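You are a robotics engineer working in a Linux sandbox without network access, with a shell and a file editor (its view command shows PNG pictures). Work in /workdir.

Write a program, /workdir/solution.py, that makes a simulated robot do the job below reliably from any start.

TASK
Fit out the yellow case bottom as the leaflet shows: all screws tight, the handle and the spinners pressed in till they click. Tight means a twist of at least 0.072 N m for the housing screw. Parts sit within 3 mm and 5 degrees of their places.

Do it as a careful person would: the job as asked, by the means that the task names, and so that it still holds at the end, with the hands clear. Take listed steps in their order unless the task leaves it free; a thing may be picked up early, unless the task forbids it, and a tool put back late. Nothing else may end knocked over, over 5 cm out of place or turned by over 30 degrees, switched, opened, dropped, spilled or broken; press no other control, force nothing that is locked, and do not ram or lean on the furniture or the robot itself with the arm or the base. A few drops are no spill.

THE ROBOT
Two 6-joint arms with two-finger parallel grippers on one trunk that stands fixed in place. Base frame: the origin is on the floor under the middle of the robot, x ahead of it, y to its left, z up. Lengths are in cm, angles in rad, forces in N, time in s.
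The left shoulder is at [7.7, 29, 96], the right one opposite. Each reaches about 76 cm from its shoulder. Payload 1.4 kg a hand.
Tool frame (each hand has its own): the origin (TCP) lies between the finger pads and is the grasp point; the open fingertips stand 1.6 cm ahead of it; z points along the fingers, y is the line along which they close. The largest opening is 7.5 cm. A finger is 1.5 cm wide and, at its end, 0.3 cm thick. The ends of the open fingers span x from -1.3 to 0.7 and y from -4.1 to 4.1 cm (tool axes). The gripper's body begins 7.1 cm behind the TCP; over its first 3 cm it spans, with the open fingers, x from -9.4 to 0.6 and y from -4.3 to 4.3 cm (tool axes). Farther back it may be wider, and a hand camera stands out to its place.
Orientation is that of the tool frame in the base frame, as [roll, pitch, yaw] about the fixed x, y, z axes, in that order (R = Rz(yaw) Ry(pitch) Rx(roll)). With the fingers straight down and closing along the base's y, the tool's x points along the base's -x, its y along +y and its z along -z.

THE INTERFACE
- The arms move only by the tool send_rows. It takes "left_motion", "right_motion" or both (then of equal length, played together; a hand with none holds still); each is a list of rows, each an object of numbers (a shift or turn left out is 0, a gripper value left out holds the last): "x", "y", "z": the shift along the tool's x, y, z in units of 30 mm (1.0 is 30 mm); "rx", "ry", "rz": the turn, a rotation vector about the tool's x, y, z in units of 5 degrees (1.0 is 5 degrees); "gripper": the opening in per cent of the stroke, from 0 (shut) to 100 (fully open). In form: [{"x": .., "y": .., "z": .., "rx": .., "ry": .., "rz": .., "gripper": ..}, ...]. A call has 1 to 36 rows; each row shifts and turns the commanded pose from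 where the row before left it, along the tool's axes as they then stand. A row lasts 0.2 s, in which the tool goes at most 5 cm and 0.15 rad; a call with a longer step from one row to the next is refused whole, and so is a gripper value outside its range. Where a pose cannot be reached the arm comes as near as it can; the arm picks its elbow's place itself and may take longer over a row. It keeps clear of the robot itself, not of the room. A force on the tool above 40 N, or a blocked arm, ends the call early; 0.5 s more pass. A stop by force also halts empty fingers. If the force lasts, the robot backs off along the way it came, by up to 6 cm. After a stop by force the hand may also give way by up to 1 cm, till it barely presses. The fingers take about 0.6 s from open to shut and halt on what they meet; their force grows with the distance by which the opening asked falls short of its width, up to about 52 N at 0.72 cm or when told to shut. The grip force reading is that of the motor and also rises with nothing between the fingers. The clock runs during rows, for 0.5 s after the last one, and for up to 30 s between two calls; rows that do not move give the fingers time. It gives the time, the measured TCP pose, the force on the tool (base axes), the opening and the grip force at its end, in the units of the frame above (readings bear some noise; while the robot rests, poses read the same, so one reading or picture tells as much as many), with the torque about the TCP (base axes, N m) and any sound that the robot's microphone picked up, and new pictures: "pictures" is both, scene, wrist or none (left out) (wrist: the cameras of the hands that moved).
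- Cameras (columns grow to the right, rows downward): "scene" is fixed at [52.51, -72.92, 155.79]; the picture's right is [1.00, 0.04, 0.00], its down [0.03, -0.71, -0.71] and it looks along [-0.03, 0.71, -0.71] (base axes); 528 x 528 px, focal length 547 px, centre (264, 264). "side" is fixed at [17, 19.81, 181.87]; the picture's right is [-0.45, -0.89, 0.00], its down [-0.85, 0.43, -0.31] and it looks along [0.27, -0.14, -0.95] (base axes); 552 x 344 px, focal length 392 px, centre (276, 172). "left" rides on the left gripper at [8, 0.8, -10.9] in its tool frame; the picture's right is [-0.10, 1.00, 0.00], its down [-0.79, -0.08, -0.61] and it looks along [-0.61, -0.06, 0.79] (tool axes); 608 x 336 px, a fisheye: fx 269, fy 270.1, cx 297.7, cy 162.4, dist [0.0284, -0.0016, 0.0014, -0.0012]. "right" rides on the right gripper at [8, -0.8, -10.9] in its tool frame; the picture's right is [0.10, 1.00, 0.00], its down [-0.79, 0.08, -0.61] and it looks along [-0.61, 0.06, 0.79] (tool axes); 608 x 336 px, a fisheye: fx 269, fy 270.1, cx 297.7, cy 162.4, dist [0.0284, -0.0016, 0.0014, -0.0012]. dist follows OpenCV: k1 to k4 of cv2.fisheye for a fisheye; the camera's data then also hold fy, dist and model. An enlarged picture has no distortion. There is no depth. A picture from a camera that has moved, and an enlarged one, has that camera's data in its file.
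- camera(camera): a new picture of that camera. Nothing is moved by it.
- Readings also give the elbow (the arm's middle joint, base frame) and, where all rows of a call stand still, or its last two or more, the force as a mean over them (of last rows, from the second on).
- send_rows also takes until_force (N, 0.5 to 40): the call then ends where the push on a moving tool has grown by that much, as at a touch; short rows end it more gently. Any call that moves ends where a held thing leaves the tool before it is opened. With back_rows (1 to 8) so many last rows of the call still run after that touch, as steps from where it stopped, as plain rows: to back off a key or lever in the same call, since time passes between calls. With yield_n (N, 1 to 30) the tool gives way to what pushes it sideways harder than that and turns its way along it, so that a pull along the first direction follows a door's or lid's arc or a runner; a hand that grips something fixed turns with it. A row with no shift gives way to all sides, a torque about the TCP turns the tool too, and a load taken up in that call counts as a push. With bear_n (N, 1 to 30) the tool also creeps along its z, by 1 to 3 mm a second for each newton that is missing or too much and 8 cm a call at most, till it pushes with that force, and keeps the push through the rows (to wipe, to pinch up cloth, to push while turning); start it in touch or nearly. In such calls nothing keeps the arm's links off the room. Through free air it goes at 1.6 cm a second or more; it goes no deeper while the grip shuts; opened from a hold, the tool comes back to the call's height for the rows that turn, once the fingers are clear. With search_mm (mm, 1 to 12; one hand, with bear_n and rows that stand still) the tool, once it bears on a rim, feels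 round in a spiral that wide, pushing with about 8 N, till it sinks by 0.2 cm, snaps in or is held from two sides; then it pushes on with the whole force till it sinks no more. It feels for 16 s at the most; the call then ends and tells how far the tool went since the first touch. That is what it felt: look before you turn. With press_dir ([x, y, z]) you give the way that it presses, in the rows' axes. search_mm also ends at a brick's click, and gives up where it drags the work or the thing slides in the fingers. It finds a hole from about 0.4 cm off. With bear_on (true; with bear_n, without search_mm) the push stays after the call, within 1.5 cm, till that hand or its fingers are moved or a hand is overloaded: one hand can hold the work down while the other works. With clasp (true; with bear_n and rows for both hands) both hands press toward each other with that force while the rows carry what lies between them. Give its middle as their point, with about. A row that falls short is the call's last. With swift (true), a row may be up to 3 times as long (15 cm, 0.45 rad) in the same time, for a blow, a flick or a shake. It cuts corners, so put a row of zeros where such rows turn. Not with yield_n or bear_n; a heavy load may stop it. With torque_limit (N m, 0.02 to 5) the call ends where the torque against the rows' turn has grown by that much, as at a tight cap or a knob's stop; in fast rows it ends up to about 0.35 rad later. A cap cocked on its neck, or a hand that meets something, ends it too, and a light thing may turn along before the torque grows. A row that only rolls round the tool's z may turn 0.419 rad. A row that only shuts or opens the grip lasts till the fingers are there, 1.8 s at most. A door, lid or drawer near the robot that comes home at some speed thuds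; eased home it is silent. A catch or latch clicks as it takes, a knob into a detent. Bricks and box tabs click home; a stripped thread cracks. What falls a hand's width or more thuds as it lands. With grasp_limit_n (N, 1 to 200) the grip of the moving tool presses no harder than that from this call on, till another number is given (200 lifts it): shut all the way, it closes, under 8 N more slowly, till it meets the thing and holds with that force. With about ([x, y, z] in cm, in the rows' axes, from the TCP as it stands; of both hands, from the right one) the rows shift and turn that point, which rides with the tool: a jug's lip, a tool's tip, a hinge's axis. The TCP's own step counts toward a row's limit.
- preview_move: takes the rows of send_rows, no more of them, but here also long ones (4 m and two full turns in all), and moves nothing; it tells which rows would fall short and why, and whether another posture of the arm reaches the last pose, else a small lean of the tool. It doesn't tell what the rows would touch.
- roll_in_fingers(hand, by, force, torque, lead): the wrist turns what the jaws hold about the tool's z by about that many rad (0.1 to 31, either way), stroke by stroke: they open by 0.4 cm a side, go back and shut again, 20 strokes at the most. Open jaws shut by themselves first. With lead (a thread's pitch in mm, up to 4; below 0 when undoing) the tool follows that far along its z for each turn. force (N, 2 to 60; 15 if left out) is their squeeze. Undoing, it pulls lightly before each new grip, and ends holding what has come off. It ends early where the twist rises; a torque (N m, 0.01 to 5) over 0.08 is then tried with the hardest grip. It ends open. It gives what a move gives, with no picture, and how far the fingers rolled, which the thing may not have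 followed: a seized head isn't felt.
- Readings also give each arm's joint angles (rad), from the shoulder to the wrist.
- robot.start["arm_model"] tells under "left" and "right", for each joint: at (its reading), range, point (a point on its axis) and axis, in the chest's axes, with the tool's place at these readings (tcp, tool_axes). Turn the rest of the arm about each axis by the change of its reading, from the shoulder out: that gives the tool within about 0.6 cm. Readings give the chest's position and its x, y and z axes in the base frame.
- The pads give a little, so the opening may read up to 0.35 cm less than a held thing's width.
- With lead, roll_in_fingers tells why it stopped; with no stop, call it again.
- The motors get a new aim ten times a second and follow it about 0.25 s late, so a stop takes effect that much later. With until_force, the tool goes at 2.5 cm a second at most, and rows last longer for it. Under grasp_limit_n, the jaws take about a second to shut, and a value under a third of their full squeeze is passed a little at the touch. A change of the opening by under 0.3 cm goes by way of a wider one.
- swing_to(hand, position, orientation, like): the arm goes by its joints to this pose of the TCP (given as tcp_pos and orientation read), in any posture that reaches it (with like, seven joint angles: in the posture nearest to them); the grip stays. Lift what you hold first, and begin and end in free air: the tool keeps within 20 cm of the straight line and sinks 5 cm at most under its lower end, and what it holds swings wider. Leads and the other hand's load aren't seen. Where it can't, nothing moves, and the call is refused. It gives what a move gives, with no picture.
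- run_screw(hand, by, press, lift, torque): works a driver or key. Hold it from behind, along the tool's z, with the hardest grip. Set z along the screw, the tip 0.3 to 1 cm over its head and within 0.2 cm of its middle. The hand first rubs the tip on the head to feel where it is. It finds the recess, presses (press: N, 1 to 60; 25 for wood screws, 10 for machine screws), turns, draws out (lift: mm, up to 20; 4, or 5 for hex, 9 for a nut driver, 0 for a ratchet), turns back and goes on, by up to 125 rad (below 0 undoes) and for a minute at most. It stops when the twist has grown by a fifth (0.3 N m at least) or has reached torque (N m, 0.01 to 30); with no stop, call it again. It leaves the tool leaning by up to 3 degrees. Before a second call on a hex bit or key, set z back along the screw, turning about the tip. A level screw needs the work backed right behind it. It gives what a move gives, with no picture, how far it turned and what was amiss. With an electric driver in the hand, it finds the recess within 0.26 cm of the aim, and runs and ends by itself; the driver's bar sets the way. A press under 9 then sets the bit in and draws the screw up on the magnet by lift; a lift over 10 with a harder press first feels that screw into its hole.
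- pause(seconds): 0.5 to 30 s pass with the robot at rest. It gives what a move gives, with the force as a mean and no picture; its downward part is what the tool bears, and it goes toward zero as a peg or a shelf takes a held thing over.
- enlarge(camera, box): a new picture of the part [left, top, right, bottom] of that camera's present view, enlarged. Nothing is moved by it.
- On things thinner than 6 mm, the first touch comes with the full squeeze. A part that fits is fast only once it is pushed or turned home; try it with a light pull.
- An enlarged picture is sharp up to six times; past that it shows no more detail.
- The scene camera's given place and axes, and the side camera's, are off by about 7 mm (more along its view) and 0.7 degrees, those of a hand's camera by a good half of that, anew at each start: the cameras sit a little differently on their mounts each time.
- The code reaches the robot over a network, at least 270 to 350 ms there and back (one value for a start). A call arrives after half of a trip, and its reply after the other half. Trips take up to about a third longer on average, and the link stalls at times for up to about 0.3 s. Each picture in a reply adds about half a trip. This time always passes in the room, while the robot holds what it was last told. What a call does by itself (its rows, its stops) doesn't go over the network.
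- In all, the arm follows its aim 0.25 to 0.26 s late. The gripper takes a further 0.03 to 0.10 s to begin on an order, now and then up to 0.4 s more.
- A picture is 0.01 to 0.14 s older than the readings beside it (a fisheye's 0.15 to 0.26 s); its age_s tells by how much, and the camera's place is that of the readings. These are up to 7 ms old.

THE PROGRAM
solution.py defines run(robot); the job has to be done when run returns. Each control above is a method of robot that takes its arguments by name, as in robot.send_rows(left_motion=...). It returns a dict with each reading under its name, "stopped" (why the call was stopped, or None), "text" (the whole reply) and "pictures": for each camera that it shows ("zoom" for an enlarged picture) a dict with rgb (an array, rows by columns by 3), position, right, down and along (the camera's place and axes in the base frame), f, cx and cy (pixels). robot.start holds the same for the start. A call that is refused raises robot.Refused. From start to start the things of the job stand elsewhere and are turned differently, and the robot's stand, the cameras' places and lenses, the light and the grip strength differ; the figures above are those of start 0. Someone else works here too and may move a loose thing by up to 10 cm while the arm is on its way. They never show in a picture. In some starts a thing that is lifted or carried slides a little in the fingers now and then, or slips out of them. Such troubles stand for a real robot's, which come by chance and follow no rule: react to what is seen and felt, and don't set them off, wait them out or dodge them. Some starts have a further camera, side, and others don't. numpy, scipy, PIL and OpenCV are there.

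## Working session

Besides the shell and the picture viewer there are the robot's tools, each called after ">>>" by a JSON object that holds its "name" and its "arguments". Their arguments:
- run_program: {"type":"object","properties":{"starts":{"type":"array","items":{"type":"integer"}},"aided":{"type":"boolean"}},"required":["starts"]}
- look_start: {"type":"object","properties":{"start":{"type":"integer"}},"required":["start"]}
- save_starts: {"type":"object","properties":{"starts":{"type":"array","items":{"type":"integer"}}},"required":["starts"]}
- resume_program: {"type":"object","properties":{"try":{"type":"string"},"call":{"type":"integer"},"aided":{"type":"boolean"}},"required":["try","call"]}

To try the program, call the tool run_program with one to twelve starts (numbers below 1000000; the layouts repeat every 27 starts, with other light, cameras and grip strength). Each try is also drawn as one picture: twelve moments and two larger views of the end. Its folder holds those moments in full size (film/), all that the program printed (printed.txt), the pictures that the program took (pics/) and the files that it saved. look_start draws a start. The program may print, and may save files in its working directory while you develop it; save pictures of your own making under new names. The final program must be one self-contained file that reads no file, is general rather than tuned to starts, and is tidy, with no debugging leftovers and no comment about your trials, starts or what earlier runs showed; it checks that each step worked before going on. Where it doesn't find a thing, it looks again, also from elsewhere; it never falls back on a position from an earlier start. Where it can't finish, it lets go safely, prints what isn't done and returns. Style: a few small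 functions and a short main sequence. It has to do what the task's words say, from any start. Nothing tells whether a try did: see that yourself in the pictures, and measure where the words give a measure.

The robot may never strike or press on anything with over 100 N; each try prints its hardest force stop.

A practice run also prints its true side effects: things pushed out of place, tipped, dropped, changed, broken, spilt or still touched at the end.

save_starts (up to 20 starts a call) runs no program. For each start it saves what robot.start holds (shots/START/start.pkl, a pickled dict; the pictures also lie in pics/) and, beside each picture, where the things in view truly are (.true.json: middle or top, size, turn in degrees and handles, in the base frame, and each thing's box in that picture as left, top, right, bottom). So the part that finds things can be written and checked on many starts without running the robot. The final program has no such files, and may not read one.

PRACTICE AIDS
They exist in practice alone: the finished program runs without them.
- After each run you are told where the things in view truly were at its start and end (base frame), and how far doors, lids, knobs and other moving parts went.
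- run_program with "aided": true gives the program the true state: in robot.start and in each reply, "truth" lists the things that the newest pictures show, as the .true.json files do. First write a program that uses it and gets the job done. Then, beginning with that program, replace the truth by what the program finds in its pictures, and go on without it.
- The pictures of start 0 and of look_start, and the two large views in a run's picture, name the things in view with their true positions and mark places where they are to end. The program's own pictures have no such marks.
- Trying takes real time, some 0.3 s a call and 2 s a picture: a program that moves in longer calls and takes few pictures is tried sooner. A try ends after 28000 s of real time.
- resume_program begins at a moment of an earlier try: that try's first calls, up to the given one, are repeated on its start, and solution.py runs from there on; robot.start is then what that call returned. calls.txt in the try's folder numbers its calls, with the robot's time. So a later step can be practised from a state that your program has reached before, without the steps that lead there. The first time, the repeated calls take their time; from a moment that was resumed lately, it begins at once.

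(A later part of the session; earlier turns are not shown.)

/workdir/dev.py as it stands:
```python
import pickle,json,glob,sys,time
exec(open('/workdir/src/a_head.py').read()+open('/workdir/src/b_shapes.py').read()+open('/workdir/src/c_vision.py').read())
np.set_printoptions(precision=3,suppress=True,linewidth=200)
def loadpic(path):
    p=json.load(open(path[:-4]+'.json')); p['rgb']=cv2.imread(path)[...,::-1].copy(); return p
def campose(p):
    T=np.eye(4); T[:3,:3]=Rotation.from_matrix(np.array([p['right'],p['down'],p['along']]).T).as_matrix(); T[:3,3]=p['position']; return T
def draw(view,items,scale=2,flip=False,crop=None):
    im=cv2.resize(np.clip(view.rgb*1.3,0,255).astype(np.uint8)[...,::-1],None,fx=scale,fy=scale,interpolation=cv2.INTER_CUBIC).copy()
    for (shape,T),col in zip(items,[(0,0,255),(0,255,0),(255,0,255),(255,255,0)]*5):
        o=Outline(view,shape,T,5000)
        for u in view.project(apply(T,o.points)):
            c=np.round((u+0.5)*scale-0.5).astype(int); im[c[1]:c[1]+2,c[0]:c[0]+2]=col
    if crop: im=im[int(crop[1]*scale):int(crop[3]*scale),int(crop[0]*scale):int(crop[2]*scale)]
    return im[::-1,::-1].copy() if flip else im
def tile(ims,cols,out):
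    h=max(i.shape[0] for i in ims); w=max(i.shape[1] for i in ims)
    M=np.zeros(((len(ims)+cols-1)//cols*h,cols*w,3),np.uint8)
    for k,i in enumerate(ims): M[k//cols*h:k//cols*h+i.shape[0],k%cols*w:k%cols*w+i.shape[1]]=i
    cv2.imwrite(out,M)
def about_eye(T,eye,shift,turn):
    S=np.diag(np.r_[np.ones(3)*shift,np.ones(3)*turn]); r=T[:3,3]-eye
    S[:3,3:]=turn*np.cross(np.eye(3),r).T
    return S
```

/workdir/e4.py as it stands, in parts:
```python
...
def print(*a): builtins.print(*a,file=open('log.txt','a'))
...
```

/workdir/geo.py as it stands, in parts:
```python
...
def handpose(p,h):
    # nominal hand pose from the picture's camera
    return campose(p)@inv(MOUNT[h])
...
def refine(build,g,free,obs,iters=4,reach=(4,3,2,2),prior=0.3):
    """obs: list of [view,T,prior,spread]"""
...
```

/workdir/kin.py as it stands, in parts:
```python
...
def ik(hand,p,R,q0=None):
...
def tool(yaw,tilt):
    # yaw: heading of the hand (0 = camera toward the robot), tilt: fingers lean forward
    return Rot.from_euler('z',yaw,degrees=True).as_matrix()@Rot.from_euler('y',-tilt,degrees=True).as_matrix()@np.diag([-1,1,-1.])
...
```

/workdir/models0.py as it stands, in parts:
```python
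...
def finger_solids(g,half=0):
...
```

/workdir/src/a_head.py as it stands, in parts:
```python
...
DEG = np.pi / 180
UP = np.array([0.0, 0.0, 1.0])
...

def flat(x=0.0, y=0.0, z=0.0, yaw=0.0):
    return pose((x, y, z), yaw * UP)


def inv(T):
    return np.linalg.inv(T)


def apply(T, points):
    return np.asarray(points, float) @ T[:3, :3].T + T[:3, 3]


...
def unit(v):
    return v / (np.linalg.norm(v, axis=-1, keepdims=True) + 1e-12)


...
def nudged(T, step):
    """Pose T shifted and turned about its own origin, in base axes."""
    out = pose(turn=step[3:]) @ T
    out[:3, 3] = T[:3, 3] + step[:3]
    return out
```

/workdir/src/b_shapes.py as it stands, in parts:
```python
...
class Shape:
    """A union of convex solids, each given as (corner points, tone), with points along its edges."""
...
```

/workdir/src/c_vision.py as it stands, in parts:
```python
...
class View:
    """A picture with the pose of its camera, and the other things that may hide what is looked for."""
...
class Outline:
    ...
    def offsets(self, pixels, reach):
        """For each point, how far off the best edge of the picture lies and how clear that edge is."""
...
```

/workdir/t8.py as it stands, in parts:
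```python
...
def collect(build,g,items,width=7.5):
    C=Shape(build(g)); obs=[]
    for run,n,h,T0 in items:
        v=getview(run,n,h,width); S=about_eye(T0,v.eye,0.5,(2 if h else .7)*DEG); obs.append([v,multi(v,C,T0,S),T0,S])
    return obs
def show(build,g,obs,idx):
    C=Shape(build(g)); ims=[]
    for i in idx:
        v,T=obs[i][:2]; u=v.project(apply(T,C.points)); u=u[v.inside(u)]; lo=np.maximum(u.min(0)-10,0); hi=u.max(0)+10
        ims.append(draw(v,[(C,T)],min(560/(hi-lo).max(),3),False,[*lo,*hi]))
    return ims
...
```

View /tmp/a.png

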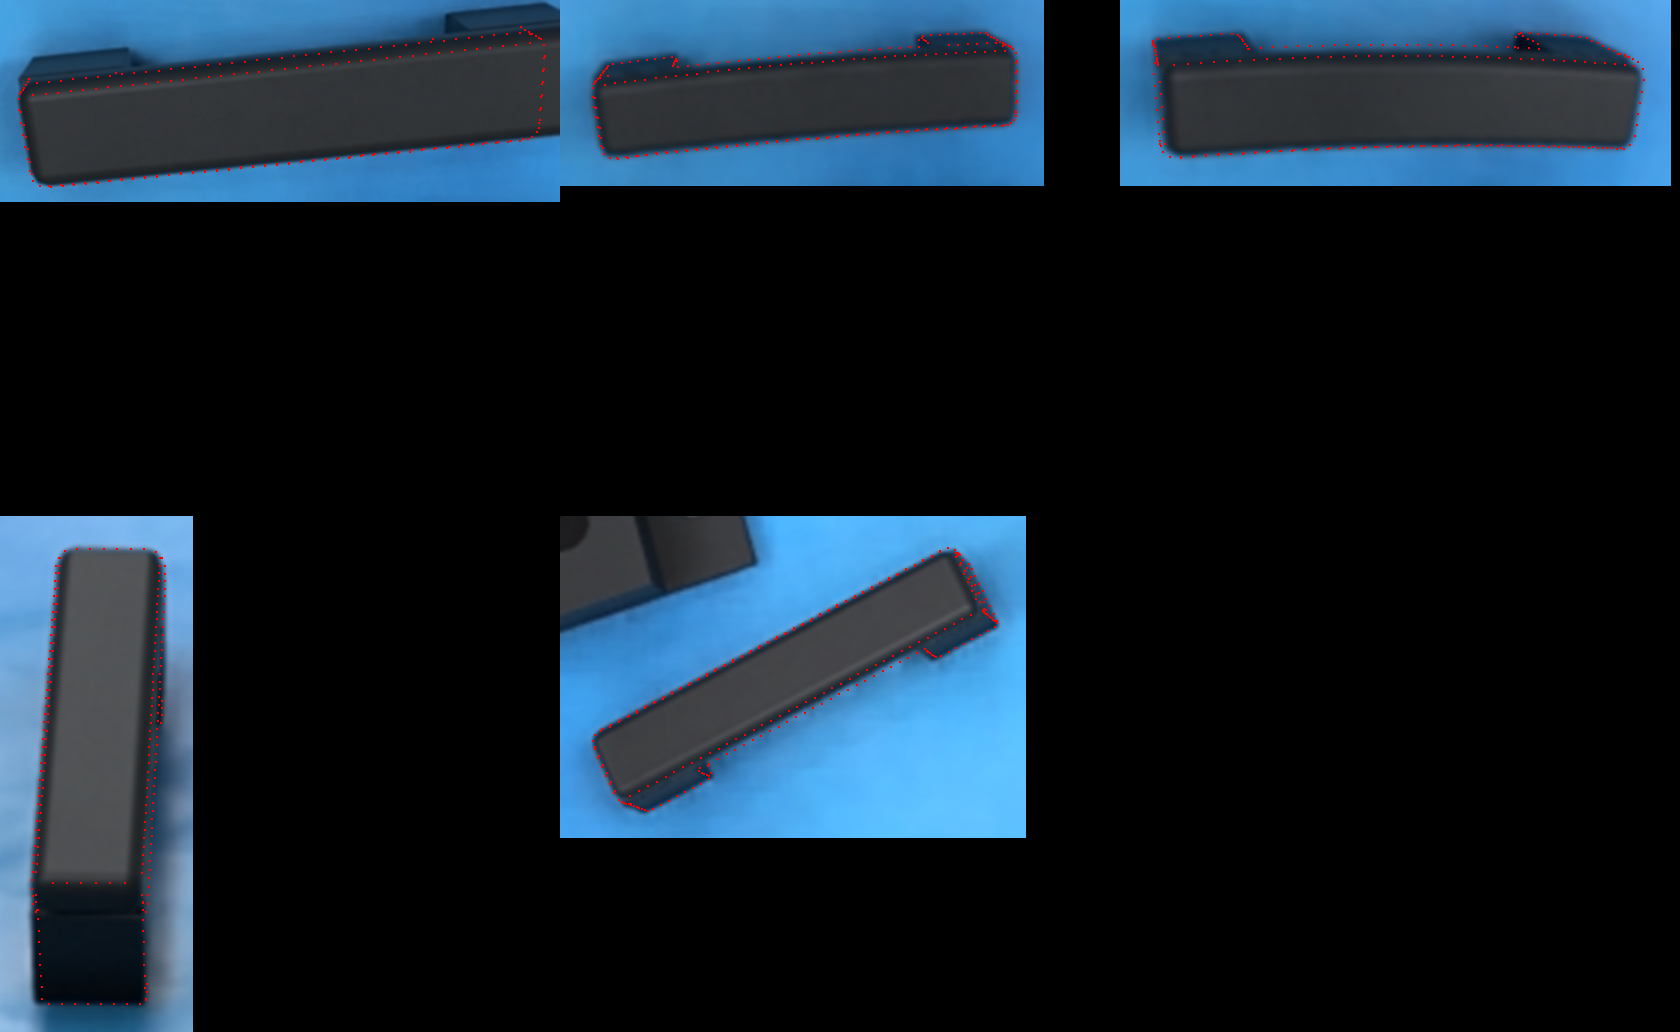

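```bash
cd /workdir && cat > t11.py <<'E'
from t8 import *
def handle_solids(g):
    r=g['r']; k=0.3*r
    bar=np.concatenate([box((-g['L']+a,g['L']-a),(-g['W']+b,g['W']-b),(g['bar']+c,g['top']-c)) for a,b,c in[(0,r,r),(r,0,r),(r,r,0),(k,k,r),(k,r,k),(r,k,k)]])
    return [(bar,DARK)]+[(box((s*g['foot'],s*g['fo']),(-g['fw'],g['fw']),(0,g['fh'])),DARK) for s in(-1,1)]
HD=dict(L=6.2,W=1.2,top=3.3,bar=2.2,foot=3.8,r=0.35,fw=1.2,fo=6.2,fh=2.2)
A=flat(41.6,36.8,74,-88*DEG); R='007_start0'; B=flat(39.9,27.6,74,-116*DEG)
items=[(R,'042_left','left',A),('004_start0','066_left','left',A),('001_start0','010_zoom',None,A),('005_start0','013_zoom',None,A),('006_start2','024_zoom','left',B),('006_start2','023_left','left',B),('006_start2','022_left','left',B)]
obs=collect(handle_solids,HD,items)
g=refine(handle_solids,HD,[k for k in HD if k not in('fo','top')],obs,5,(4,3,2,2),prior=0.1)
ims=show(handle_solids,g,obs,[3,4,5])
# fingers
def pic(run,n,h): 
    p=loadpic(f'/workdir/runs/{run}/pics/{n}.png'); return p,handpose(p,h)
p,T=pic(R,'004_zoom','right'); v=View(p,campose(p)); ims.append(draw(v,[(Shape(finger_solids(F,0),0.1),T)],1))
p,T=pic(R,'033_zoom','right'); v=View(p,campose(p)); ims.append(draw(v,[(Shape(finger_solids(F,3.75),0.1),T)],1))
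p,T=pic(R,'032_right','right'); v=View(p,campose(p)); ims.append(draw(v,[(Shape(finger_solids(F,3.75),0.1),T)],1.5,crop=[100,0,500,336]))
tile(ims,3,'/tmp/a.png')
E
python3 t11.py
```

```text
{'L': 6.224, 'W': 1.179, 'bar': 2.275, 'foot': 3.843, 'r': 0.371, 'fw': 1.188, 'fh': 2.4} match [0.94 0.92 0.73 0.93 0.82 0.9  0.9 ]
```

View /tmp/a.png

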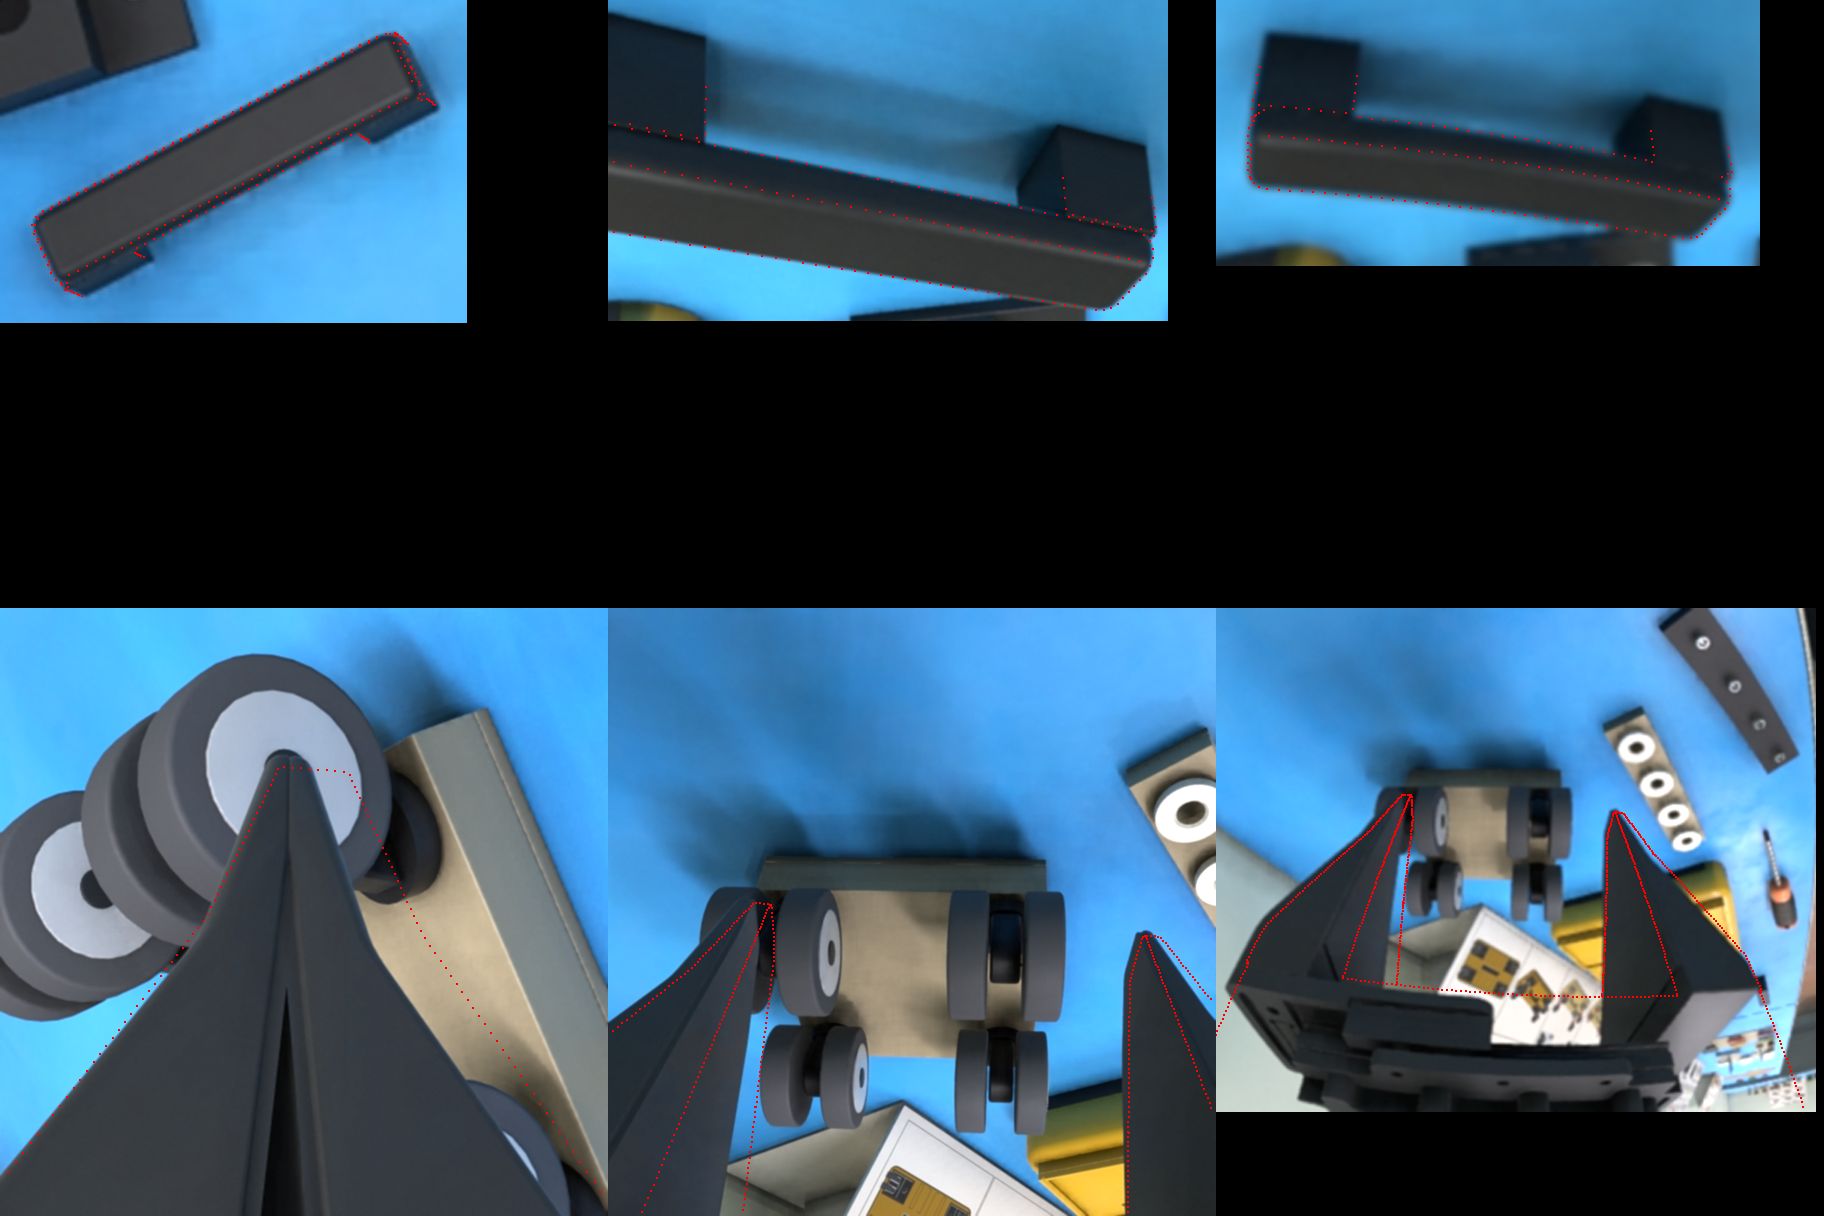

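```bash
cd /workdir && cat > t12.py <<'E'
from t8 import *
F2=dict(x0=0.6,xb0=-0.6,t0=0.24,t1=0.7,z1=-1.0,t2=2.6,z2=-5.3,tip=1.6,rr=0.12,sl=0.83,g2=0.25,g0=0.0,x2=0.6,tb=0.6,tb2=1.5)
def fing(g,half):
    S=[]
    for k in(-1,1):
        xb=lambda z:g['xb0']-g['sl']*(1.6-z)
        lv=[(g['tip'],g['t0'],g['t0'],g['rr']),(g['tip']-g['rr'],g['t0']+0.03,g['t0']+0.03,0),(g['z1'],g['t1'],g['tb'],0)]
        S.append((np.array([(x,k*(half+g['g0']+y),z) for z,t,tb,r in lv for x,tt in((g['x0']-r,t),(xb(z)+r,tb)) for y in(0,tt)]),DARK))
        S.append((np.array([(x,k*(half+g['g0']+y),z) for z,t,tb,gp,xf in[(g['z1'],g['t1'],g['tb'],0,g['x0']),(g['z2'],g['t2'],g['tb2'],g['g2'],g['x2'])] for x,tt in((xf,t),(xb(z),tb)) for y in(gp,tt)]),DARK))
    return S
def obsof(path,h):
    p=loadpic(path); T=handpose(p,h); v=View(p,campose(p)); return [v,T,T,about_eye(T,v.eye,0.35,0.4*DEG)]
if __name__=='__main__':
  obs=[obsof(f'/workdir/shots/{s}/pics/000_{h}.png',h) for s in range(17) for h in('left','right')]
  b=lambda g:fing(g,3.75)
  C=Shape(b(F2))
  for o in obs: o[1]=fit([o[0]],C,o[2],o[3])[0]
  g=refine(b,F2,['t1','z1','t2','sl','g2','xb0','tb','tb2','x2'],obs,6,(5,4,3,2,2),prior=0.2)
  d=np.array([gap(np.eye(4),inv(o[2])@o[1]) for o in obs]); d[:,3:]/=DEG
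  print(d[0::2].mean(0),d[0::2].std(0)); print(d[1::2].mean(0),d[1::2].std(0))
  C=Shape(b(g),0.15); ims=[draw(obs[i][0],[(C,obs[i][1])],2.2,crop=[100,100,500,336]) for i in(0,1,6,9)]
  tile(ims,2,'/tmp/a.png')
E
time python3 t12.py
```

```text
{'t1': 0.669, 'z1': -0.975, 't2': 2.38, 'sl': 0.698, 'g2': 0.272, 'xb0': -0.931, 'tb': 0.6, 'tb2': 1.911, 'x2': 0.674} match [0.46 0.53 0.22 0.56 0.47 0.56 0.47 0.53 0.55 0.56 0.22 0.55 0.53 0.53 0.42 0.54 0.47 0.53 0.45 0.53 0.4  0.47 0.45 0.52 0.52 0.55 0.54 0.56 0.48 0.52 0.46 0.54 0.46 0.58]
[ 0.248  0.006 -0.223  0.123  0.035 -0.111] [0.244 0.209 0.399 0.156 0.111 0.164]
[ 0.098  0.073 -0.339  0.005  0.041 -0.008] [0.381 0.238 0.372 0.159 0.126 0.162]
real	0m17.882s
user	0m21.476s
sys	0m0.720s
```

View /tmp/a.png

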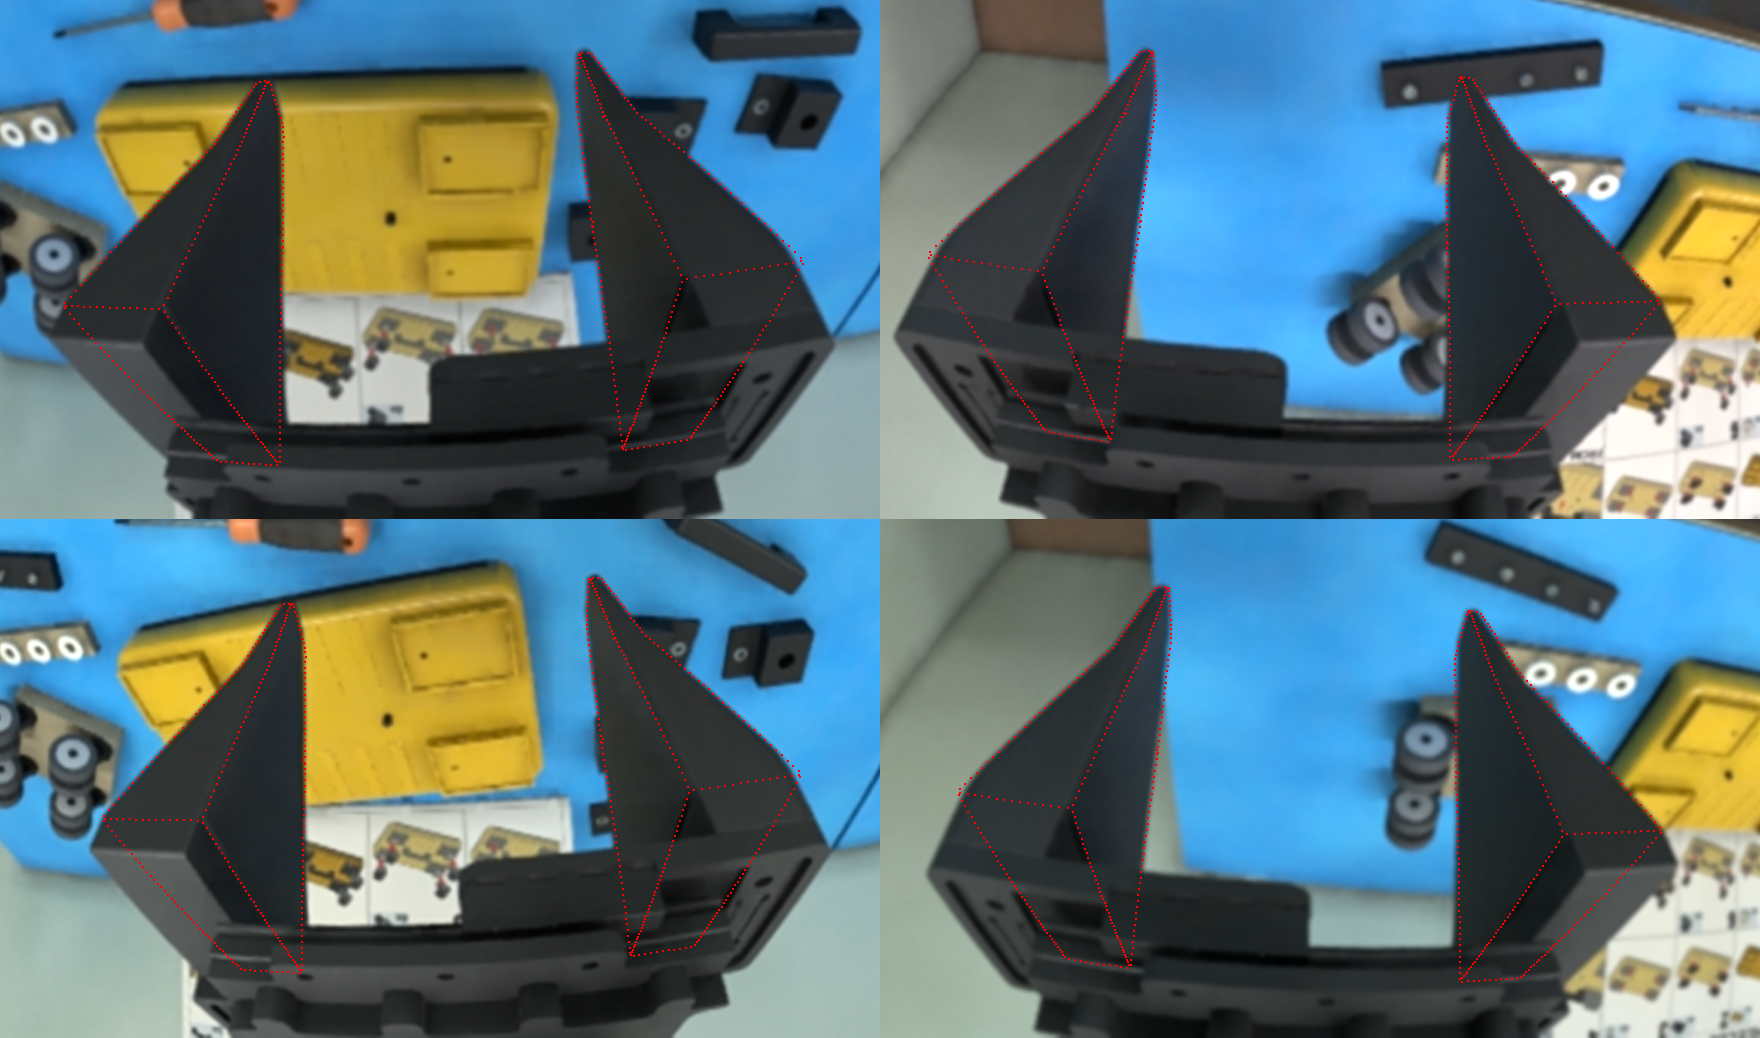

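```bash
cd /workdir && python3 - <<'E'
import pickle,numpy as np,json
st=pickle.load(open('shots/0/start.pkl','rb'))
print({k:(v if k not in('pictures','text','arm_model') else '...') for k,v in st.items()})
for h in('left','right'): print(h,st['arm_model'][h])
print(st['arm_model'].keys())
print({k:(v if k!='rgb' else v.shape) for k,v in st['pictures']['left'].items()})
L=pickle.load(open('runs/005_start0/log.pkl','rb'))
for n,k,r in L[:40]:
    if n=='send_rows': print(r['text']); print(r.keys()); break
for s in range(17):
    st=pickle.load(open(f'shots/{s}/start.pkl','rb'))
    th={}
    for n in st['pictures']:
        for o in json.load(open(f'shots/{s}/pics/000_{n}.true.json'))['things']:
            th[(o['name'],tuple(o['centre']))]=o
    print(s,st['chest position'],[ (o['centre'][:2],int(o['yaw']),int(np.hypot(o['centre'][0]-6,o['centre'][1]-30))) for o in th.values() if o['name']=='wheel housing'], st['pictures']['scene']['position'], 'side' in st['pictures'])
E
```

```text
{'stopped': None, 'text': '...', 't': 0.0, 'left_tcp_pos': [30.37, 13.5, 98.41], 'left_orientation': [-3.131, 0.0, 3.136], 'left_contact_force': [0.5, 0.1, 0.2], 'left_ft_torque': [-0.03, 0.01, 0.01], 'left_width': 7.52, 'left_grip_force': 0.1, 'left_joint angles': [0.517, 0.223, 0.0, 1.56, 1.354, 1.562, 0.511], 'left_elbow': [12.85, 25.91, 121.55], 'right_tcp_pos': [27.01, -45.21, 98.09], 'right_orientation': [-3.124, -0.002, 3.138], 'right_contact_force': [-0.1, 0.1, 0.2], 'right_ft_torque': [-0.05, -0.01, -0.02], 'right_width': 7.49, 'right_grip_force': 0.1, 'right_joint angles': [-0.531, 0.086, 0.0, 1.735, 1.316, 1.587, -0.527], 'right_elbow': [9.29, -32.14, 122.32], 'chest position': [0.01, 0.0, 95.99], 'chest axes': [[1.0, -0.0004, 0.0], [0.0004, 1.0, 0.0], [0.0, 0.0, 1.0]], 'pictures':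 '...', 'arm_model': '...'}
left {'at': [0.51627, 0.22375, 0.0, 1.56015, 1.3535, 1.56207, 0.51156], 'range': [[-2.58309, 3.01942], [-1.53589, 2.05949], [0.0, 0.0], [0.03491, 3.05433], [-1.53589, 1.53589], [0.03491, 3.10669], [-2.05949, 2.05949]], 'point': [[6.0, 30.0, -4.09], [7.74, 29.01, 0.0], [7.74, 29.01, 0.0], [12.83, 26.12, 25.74], [34.76, 13.67, 26.43], [38.22, 11.71, 19.04], [34.79, 13.62, 15.5]], 'axis': [[0.0, 0.0, -1.0], [0.4937, 0.8696, 0.0], [0.0, 0.0, 0.0], [0.4937, 0.8696, 0.0], [0.4937, 0.8696, 0.0], [0.8696, -0.4937, 0.0043], [0.0006, 0.0097, 1.0]], 'slides': [False, False, False, False, False, False, False], 'tcp': [30.38, 13.52, 2.4], 'tool_axes': [[-1.0, 0.0048, 0.0005], [0.0048, 0.9999, -0.0097], [-0.0006, -0.0097, -1.0]]}
right {'at': [-0.53041, 0.08465, 0.0, 1.73416, 1.31545, 1.58598, -0.52657], 'range': [[-2.58309, 3.01942], [-1.53589, 2.05949], [0.0, 0.0], [0.03491, 3.05433], [-1.53589, 1.53589], [0.03491, 3.10669], [-2.05949, 2.05949]], 'point': [[6.0, -30.0, -4.09], [7.73, -31.01, 0.0], [7.73, -31.01, 0.0], [9.65, -32.14, 26.31], [31.41, -44.9, 26.11], [34.86, -46.93, 18.74], [31.45, -44.99, 15.18]], 'axis': [[0.0, 0.0, 1.0], [0.506, 0.8626, 0.0], [0.0, 0.0, 0.0], [0.506, 0.8626, 0.0], [0.506, 0.8626, 0.0], [-0.8625, 0.5059, -0.0074], [-0.0014, -0.0168, -0.9999]], 'slides': [False, False, False, False, False, False, False], 'tcp': [27.03, -45.19, 2.09], 'tool_axes': [[-1.0, 0.0039, 0.0013], [0.0039, 0.9999, -0.0168], [-0.0014, -0.0168, -0.9999]]}
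dict_keys(['left', 'right'])
{'position': array([ 22.35,  14.45, 109.36]), 'right': array([ 0.1033,  0.9946, -0.0113]), 'down': array([ 0.7874, -0.075 ,  0.6118]), 'along': array([ 0.6076, -0.0721, -0.791 ]), 'f': 269.0, 'cx': 297.7, 'cy': 162.4, 'fy': 270.1, 'dist': array([ 0.0284, -0.0016,  0.0014, -0.0012]), 'model': 'fisheye', 'age_s': 0.173, 'rgb': (336, 608, 3)}
t: 11.5
left_tcp_pos: [50.23, 3.0, 86.73]
left_orientation: [-3.129, 0.314, 2.867]
left_contact_force: [-2.7, 2.2, 0.3]
left_mean force: [-3.1, 1.95, -0.41]
left_ft_torque: [-0.02, -0.01, 0.01]
left_width: 7.52
left_grip_force: 0.0
left_joint angles: [0.55, 0.946, 0.0, 0.883, 1.007, 1.644, 0.262]
left_elbow: [25.95, 17.86, 111.18]
right_tcp_pos: [29.81, -45.21, 100.02]
right_orientation: [-3.136, 0.002, 3.142]
right_contact_force: [-2.1, 0.2, -0.7]
right_mean force: [-1.04, 0.54, -0.8]
right_ft_torque: [0.02, 0.0, 0.01]
right_width: 7.49
right_grip_force: 0.1
right_joint angles: [-0.492, 0.182, 0.0, 1.545, 1.41, 1.576, -0.492]
right_elbow: [12.07, -32.82, 122.02]
left joints allow a turn about the tool's z of: [2.269, -1.745]
chest position: [0.01, 0.0, 95.99]
chest axes: [[1.0, 0.0, 0.0], [0.0, 1.0, 0.0], [0.0, 0.0, 1.0]]
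dict_keys(['stopped', 'text', 't', 'left_tcp_pos', 'left_orientation', 'left_contact_force', 'left_mean force', 'left_ft_torque', 'left_width', 'left_grip_force', 'left_joint angles', 'left_elbow', 'right_tcp_pos', 'right_orientation', 'right_contact_force', 'right_mean force', 'right_ft_torque', 'right_width', 'right_grip_force', 'right_joint angles', 'right_elbow', "left joints allow a turn about the tool's z of", 'chest position', 'chest axes', 'pictures', 'cmd', 'hand'])
0 [0.01, 0.0, 95.99] [([50.6, 28.9], -95, 44), ([49.1, 40.1], 83, 44), ([61.0, 26.5], -86, 55), ([66.4, 37.5], 74, 60)] [ 52.51 -72.92 155.79] True
1 [0.02, -0.02, 96.01] [([49.6, 27.5], -90, 43), ([53.4, 39.5], 103, 48), ([59.4, 25.0], -90, 53), ([71.5, 34.3], 77, 65)] [ 22.26  88.93 108.71] True
2 [-0.0, 0.0, 95.99] [([50.7, 28.7], -88, 44), ([51.7, 39.4], 94, 46), ([64.1, 30.8], -101, 58), ([75.4, 35.3], 61, 69)] [ 54.01 -77.09 153.17] True
3 [0.01, 0.01, 96.01] [([51.7, 29.5], -98, 45), ([52.8, 40.4], 94, 47), ([62.0, 29.2], -84, 56), ([74.8, 30.0], 100, 68)] [ 41.67 -84.71 139.23] True
4 [-0.0, 0.01, 96.0] [([50.0, 30.6], -120, 44), ([54.3, 41.8], 105, 49), ([59.8, 26.6], -93, 53), ([68.6, 37.4], 113, 63)] [ 47.24 -92.95 120.27] True
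5 [-0.01, -0.02, 96.0] [([47.5, 26.5], -93, 41), ([51.5, 37.1], 102, 46), ([60.8, 26.6], -97, 54), ([72.3, 29.7], 96, 66)] [ 76.74 103.76 163.31] True
6 [0.01, 0.0, 95.99] [([53.9, 28.2], -78, 47), ([49.3, 39.7], 71, 44), ([63.0, 27.0], -90, 57), ([62.0, 38.6], 112, 56)] [ 57.02 -81.87 141.01] True
7 [0.03, 0.0, 96.01] [([53.6, 28.4], -96, 47), ([51.9, 39.5], 92, 46), ([63.9, 30.8], -83, 57), ([76.6, 33.6], 126, 70)] [  31.65 -105.93  171.99] True
8 [-0.02, 0.01, 96.0] [([46.5, 24.4], -90, 40), ([47.8, 36.3], 101, 42), ([57.9, 29.9], -79, 51), ([76.2, 28.8], 114, 70)] [ 74.35 -82.79 138.72] True
9 [0.01, -0.02, 96.0] [([50.9, 17.1], -103, 46), ([48.7, 27.2], 101, 42), ([62.1, 15.2], -120, 58), ([58.5, 28.8], 102, 52)] [ 23.07 -30.95 180.  ] True
10 [0.01, -0.0, 96.01] [([48.4, 28.6], -59, 42), ([52.7, 40.3], 59, 47), ([59.0, 28.2], -92, 53), ([75.0, 29.4], 111, 69)] [ 61.91  99.75 178.65] True
11 [-0.01, -0.0, 96.02] [([51.5, 30.8], -61, 45), ([51.1, 42.2], 105, 46), ([62.9, 25.6], -67, 57), ([67.1, 37.0], 80, 61)] [  6.33 -85.55 171.66] True
12 [-0.0, 0.02, 96.0] [([50.5, 29.6], -121, 44), ([53.7, 42.0], 58, 49), ([71.5, 28.7], -102, 65), ([70.9, 39.1], 115, 65)] [ 60.31 -60.55 168.72] True
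13 [-0.0, 0.0, 95.99] [([54.9, 27.5], -84, 48), ([49.3, 38.5], 126, 44), ([67.1, 28.6], -89, 61), ([68.3, 37.8], 92, 62)] [ 56.86 -84.16 141.99] True
14 [-0.0, 0.01, 96.01] [([55.2, 27.0], -89, 49), ([53.3, 42.2], 88, 48), ([64.9, 29.6], -69, 58), ([68.5, 41.7], 70, 63)] [ 69.46 -82.84 195.68] True
15 [0.02, 0.01, 96.0] [([49.8, 28.2], -56, 43), ([47.8, 40.8], 89, 43), ([61.1, 27.3], -105, 55), ([68.6, 41.1], 115, 63)] [ 45.64 -82.66 147.99] True
16 [-0.01, 0.01, 95.99] [([51.7, 25.5], -84, 45), ([49.4, 37.4], 80, 44), ([60.4, 30.1], -110, 54), ([69.1, 41.2], 54, 64)] [ 64.1  -65.51 165.79] True
```

```bash
cd /workdir && python3 - <<'E'
import pickle,numpy as np,json
L=pickle.load(open('runs/005_start0/log.pkl','rb'))
for n,k,r in L[:6]:
    print(n,{a:r[a] for a in r if a in('cmd','hand','stopped','t')}, set(r)-set(L[0][2]))
E
cat runs/005_start0/calls.txt | head -5; python3 - <<'E'
import sys; sys.path.insert(0,'/workdir')
from kin import *
for d in (64,66,68,70,72):
  for z in (76,):
    for tilt in range(30,75,2):
        q,e=ik('left',np.array([6+d,30,z]),tool(0,tilt))
        if e<0.05: print(d,z,tilt,q.round(2)); break
E
```

```text
swing_to {'stopped': None, 't': 1.6} set()
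swing_to {'stopped': None, 't': 2.7} set()
enlarge {'stopped': None} {'3.30 times; it has an f, cx and cy of its own'}
enlarge {'stopped': None} {'8.12 times; it has an f, cx and cy of its own'}
enlarge {'stopped': None} {'8.12 times; it has an f, cx and cy of its own'}
enlarge {'stopped': None} {'7.54 times; it has an f, cx and cy of its own'}
1 1.6 s swing_to
2 2.7 s swing_to
3 3.0 s enlarge
4 3.4 s enlarge
5 3.9 s enlarge
64 76 36 [0.   1.46 0.   0.39 0.66 1.57 0.  ]
66 76 42 [0.   1.43 0.   0.5  0.48 1.57 0.  ]
68 76 48 [0.   1.44 0.   0.53 0.33 1.57 0.  ]
70 76 54 [0.   1.49 0.   0.5  0.21 1.57 0.  ]
72 76 60 [0.   1.6  0.   0.35 0.15 1.57 0.  ]
```

```bash
cd /workdir && cat > src/d_arm.py <<'E'


# ---------------------------------------------------------------- the arms

class Chain:
    """The joints of one arm, from the robot's own model of it."""

    def __init__(self, start, side):
        model = start["arm_model"][side]
        chest = frame(np.transpose(start["chest axes"]), start["chest position"])
        self.moving = np.flatnonzero(np.ptp(model["range"], axis=1) > 0)
        self.rest, self.limits = np.array(model["at"])[self.moving], np.array(model["range"])[self.moving].T
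        self.axes = unit(np.array(model["axis"])[self.moving] @ chest[:3, :3].T)
        self.points = apply(chest, model["point"])[self.moving]
        self.tool = chest @ frame(np.transpose(model["tool_axes"]), model["tcp"])

    def forward(self, q):
        """Tool poses, Jacobians and joint places for rows of joint angles."""
        T, axes, points = np.tile(np.eye(4), (len(q), 1, 1)), [], []
        for axis, point, angle in zip(self.axes, self.points, (q - self.rest).T):
            axes.append(T[:, :3, :3] @ axis)
            points.append(T[:, :3, :3] @ point + T[:, :3, 3])
            T[:, :3, :3] = T[:, :3, :3] @ Rotation.from_rotvec(np.outer(angle, axis)).as_matrix()
            T[:, :3, 3] = points[-1] - T[:, :3, :3] @ point
        T, axes, points = T @ self.tool, np.stack(axes, axis=1), np.stack(points, axis=1)
        return T, np.concatenate([np.cross(axes, T[:, None, :3, 3] - points), axes], axis=2).transpose(0, 2, 1), points

    def pose(self, q):
        return self.forward(q[None])[0][0]

    def jacobian(self, q):
        return self.forward(q[None])[1][0]

    def inverse(self, targets, seed=None):
        """Joint angles for many tool poses, and how far each falls short (cm)."""
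        targets = np.reshape(targets, (-1, 4, 4))
        q = np.tile(EASY_POSTURE if seed is None else seed, (len(targets), 1))
        weight = np.array([1, 1, 1, 20, 20, 20])
        for _ in range(40):
            T, J, _ = self.forward(q)
            turn = Rotation.from_matrix(targets[:, :3, :3] @ T[:, :3, :3].transpose(0, 2, 1)).as_rotvec()
            miss, J = np.c_[targets[:, :3, 3] - T[:, :3, 3], turn] * weight, J * weight[:, None]
            if np.abs(miss).max() < 1e-4:
                break
            step = np.linalg.solve(J.transpose(0, 2, 1) @ J + 0.3 * np.eye(6), J.transpose(0, 2, 1) @ miss[..., None])[..., 0]
            q = np.clip(q + step / np.maximum(np.abs(step).max(axis=1, keepdims=True) / 0.4, 1), *self.limits)
        return q, np.linalg.norm(miss, axis=1)


EASY_POSTURE = np.array([0.0, 0.7, 1.2, 0.7, 1.57, 0.0])


class Arm:
    """An arm with its gripper and camera. Poses are true ones: those read, corrected by the measured offsets."""

    def __init__(self, robot, side):
        self.robot, self.side, self.chain = robot, side, Chain(robot.start, side)
        self.offsets, self.mount, self.sounds = np.zeros(6), np.eye(4), []
        self.read(robot.start)
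        self.aim = self.q

    def read(self, reply):
        def value(name):
            return np.array(reply[f"{self.side}_{name}"])
        T = frame(Rotation.from_euler("xyz", value("orientation")).as_matrix(), value("tcp_pos"))
        self.q = self.chain.inverse(T, value("joint angles")[self.chain.moving])[0][0]
        self.width, self.force, self.reply = float(value("width")), value("contact_force"), reply

    @property
    def pose(self):
        return self.chain.pose(self.q + self.offsets)

    def joints(self, T):
        return self.chain.inverse(T, self.q)[0][0] - self.offsets

    def swing(self, T):
        q = self.chain.inverse(T)[0][0] - self.offsets
        goal, like = self.chain.pose(q), np.zeros(7)
        like[self.chain.moving] = q
        angles = Rotation.from_matrix(goal[:3, :3]).as_euler("xyz")
        self.read(self.robot.swing_to(hand=self.side, position=goal[:3, 3].tolist(), orientation=angles.tolist(), like=like.tolist()))
        self.aim = q

    def play(self, aims, opening=None, **options):
        """Send the joints through the aims, one row each."""
        poses, rows = self.chain.forward(np.vstack([self.aim, aims]))[0], []
        for step in inv(poses[:-1]) @ poses[1:]:
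            values = np.r_[step[:3, 3] / 3, Rotation.from_matrix(step[:3, :3]).as_rotvec() / (5 * DEG)]
            rows.append(dict(zip(("x", "y", "z", "rx", "ry", "rz"), values.tolist())))
            if opening is not None:
                rows[-1]["gripper"] = float(np.clip(opening / 7.5, 0, 1) * 100)
        for first in range(0, len(rows), 36):
            self.read(self.robot.send_rows(**{f"{self.side}_motion": rows[first:first + 36]}, **options))
        self.aim = np.array(aims[-1])
E
python3 - <<'E'
s=open('/workdir/src/a_head.py').read()
s=s.replace('''def flat(''','''def frame(axes, origin):
    return pose(origin, Rotation.from_matrix(axes).as_rotvec())


def hand(position, heading, tilt):
    """Tool pose with the fingers down, leaning forward by tilt in the direction of heading."""
    return pose(position, heading * UP) @ pose(turn=(0, np.pi - tilt, 0))


def flat(''')
open('/workdir/src/a_head.py','w').write(s)
E
cat > xh.py <<'E'


import pickle, time
np.set_printoptions(precision=2, suppress=True, linewidth=220)
def log(*a):
    with open('log.txt','a') as f: print(*a,file=f)
E
cat > e5.py <<'E'
def run(robot):
    A=Arm(robot,'right'); D=[]
    def rec(tag): D.append((tag,A.aim.copy(),A.q.copy(),A.force.copy(),A.reply.get('right_mean force'),A.reply['right_ft_torque'],A.reply['t'],A.reply['stopped']))
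    A.swing(hand((50,-10,92),20*DEG,20*DEG)); rec('swing'); q0=A.aim.copy()
    for sgn,n in((1,25),(-1,30),(1,30)):
        for i in range(n):
            A.play([A.aim+sgn*np.array([.0007,.002,.002,.0012,.0012,.0012])]); rec('ramp')
    rng=np.random.default_rng(1)
    band=np.array([.006,.02,.02,.01,.01,.01])
    for mode in range(4):
        for k in range(5):
            q=q0+rng.uniform(-1,1,6)*0.02
            if mode==0: aims=[q+band*a*(-1)**i for i,a in enumerate(np.linspace(2,0,14))]
            if mode==1: aims=[q+band*a*(-1)**i for i,a in enumerate(np.linspace(1.6,0.5,12)) for _ in range(2)]+[q]
            if mode==2: aims=[q+band*a*(-1)**i for i,a in enumerate(np.linspace(2.5,0.7,30))]+[q]
            if mode==3: aims=[q+band*a for a in np.linspace(-3,0,12)]
            A.play(aims); rec('mode%d'%mode)
    pickle.dump(D,open('D.pkl','wb'))
    # stiffness: closed tips on the bare table
    for pos,hd,tilt in(((40,-52,77.5),-30,0),((48,-55,77.5),-30,30),((40,-52,77.5),20,25)):
        T=hand(pos,hd*DEG,tilt*DEG); A.swing(nudged(T,np.r_[0,0,12,0,0,0])); A.play([A.aim],0)
        qa=A.aim; qb=A.joints(T); A.play(np.linspace(qa,qb,8)[1:]); rec('over')
        for i in range(5):
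            A.play([A.joints(nudged(T,np.r_[0,0,-0.7*(i+1),0,0,0]))]*3); rec('down')
        qc=A.q.copy(); J=A.chain.jacobian(qc); K=np.array([80,80,80,10,10,10.])*100
        for F in(2,4,7,10,14,18,14,10,4,0):
            A.play(list(np.linspace(A.aim,qc+J[:3].T@np.array([0,0,-F])/K,3)[1:])+[qc+J[:3].T@np.array([0,0,-F])/K]*3); rec('press%d'%F)
        A.play(np.linspace(A.aim,qa,8)[1:]); rec('up')
        pickle.dump(D,open('D.pkl','wb'))
E
cat > mk.sh <<'E'
#!/bin/bash
cd /workdir; cat src/*.py xh.py "$@" > solution.py; python3 -m py_compile solution.py
E
chmod +x mk.sh; ./mk.sh e5.py; python3 - <<'E'
import sys; sys.path.insert(0,'/workdir')
exec(open('/workdir/solution.py').read())
st=pickle.load(open('/workdir/shots/0/start.pkl','rb'))
class R: start=st
A=Arm(R,'right'); print(A.q,st['right_joint angles'],A.pose)
t=time.time(); q,e=A.chain.inverse([hand((50,-10,80),h*DEG,t*DEG) for h in range(-90,90,5) for t in range(0,60,5)]); print(time.time()-t,(e<0.02).mean(),((e>0.001)&(e<0.02)).mean())
print(hand((1,2,3),0,30*DEG))
E
```

```text
[-0.53  0.08  1.73  1.32  1.59 -0.53] [-0.531, 0.086, 0.0, 1.735, 1.316, 1.587, -0.527] [[ -1.     0.    -0.    27.01]
 [  0.     1.    -0.02 -45.21]
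 [  0.    -0.02  -1.    98.09]
 [  0.     0.     0.     1.  ]]
0.1112678050994873 0.9513888888888888 0.0
[[-0.87  0.    0.5   1.  ]
 [ 0.    1.    0.    2.  ]
 [-0.5   0.   -0.87  3.  ]
 [ 0.    0.    0.    1.  ]]
```

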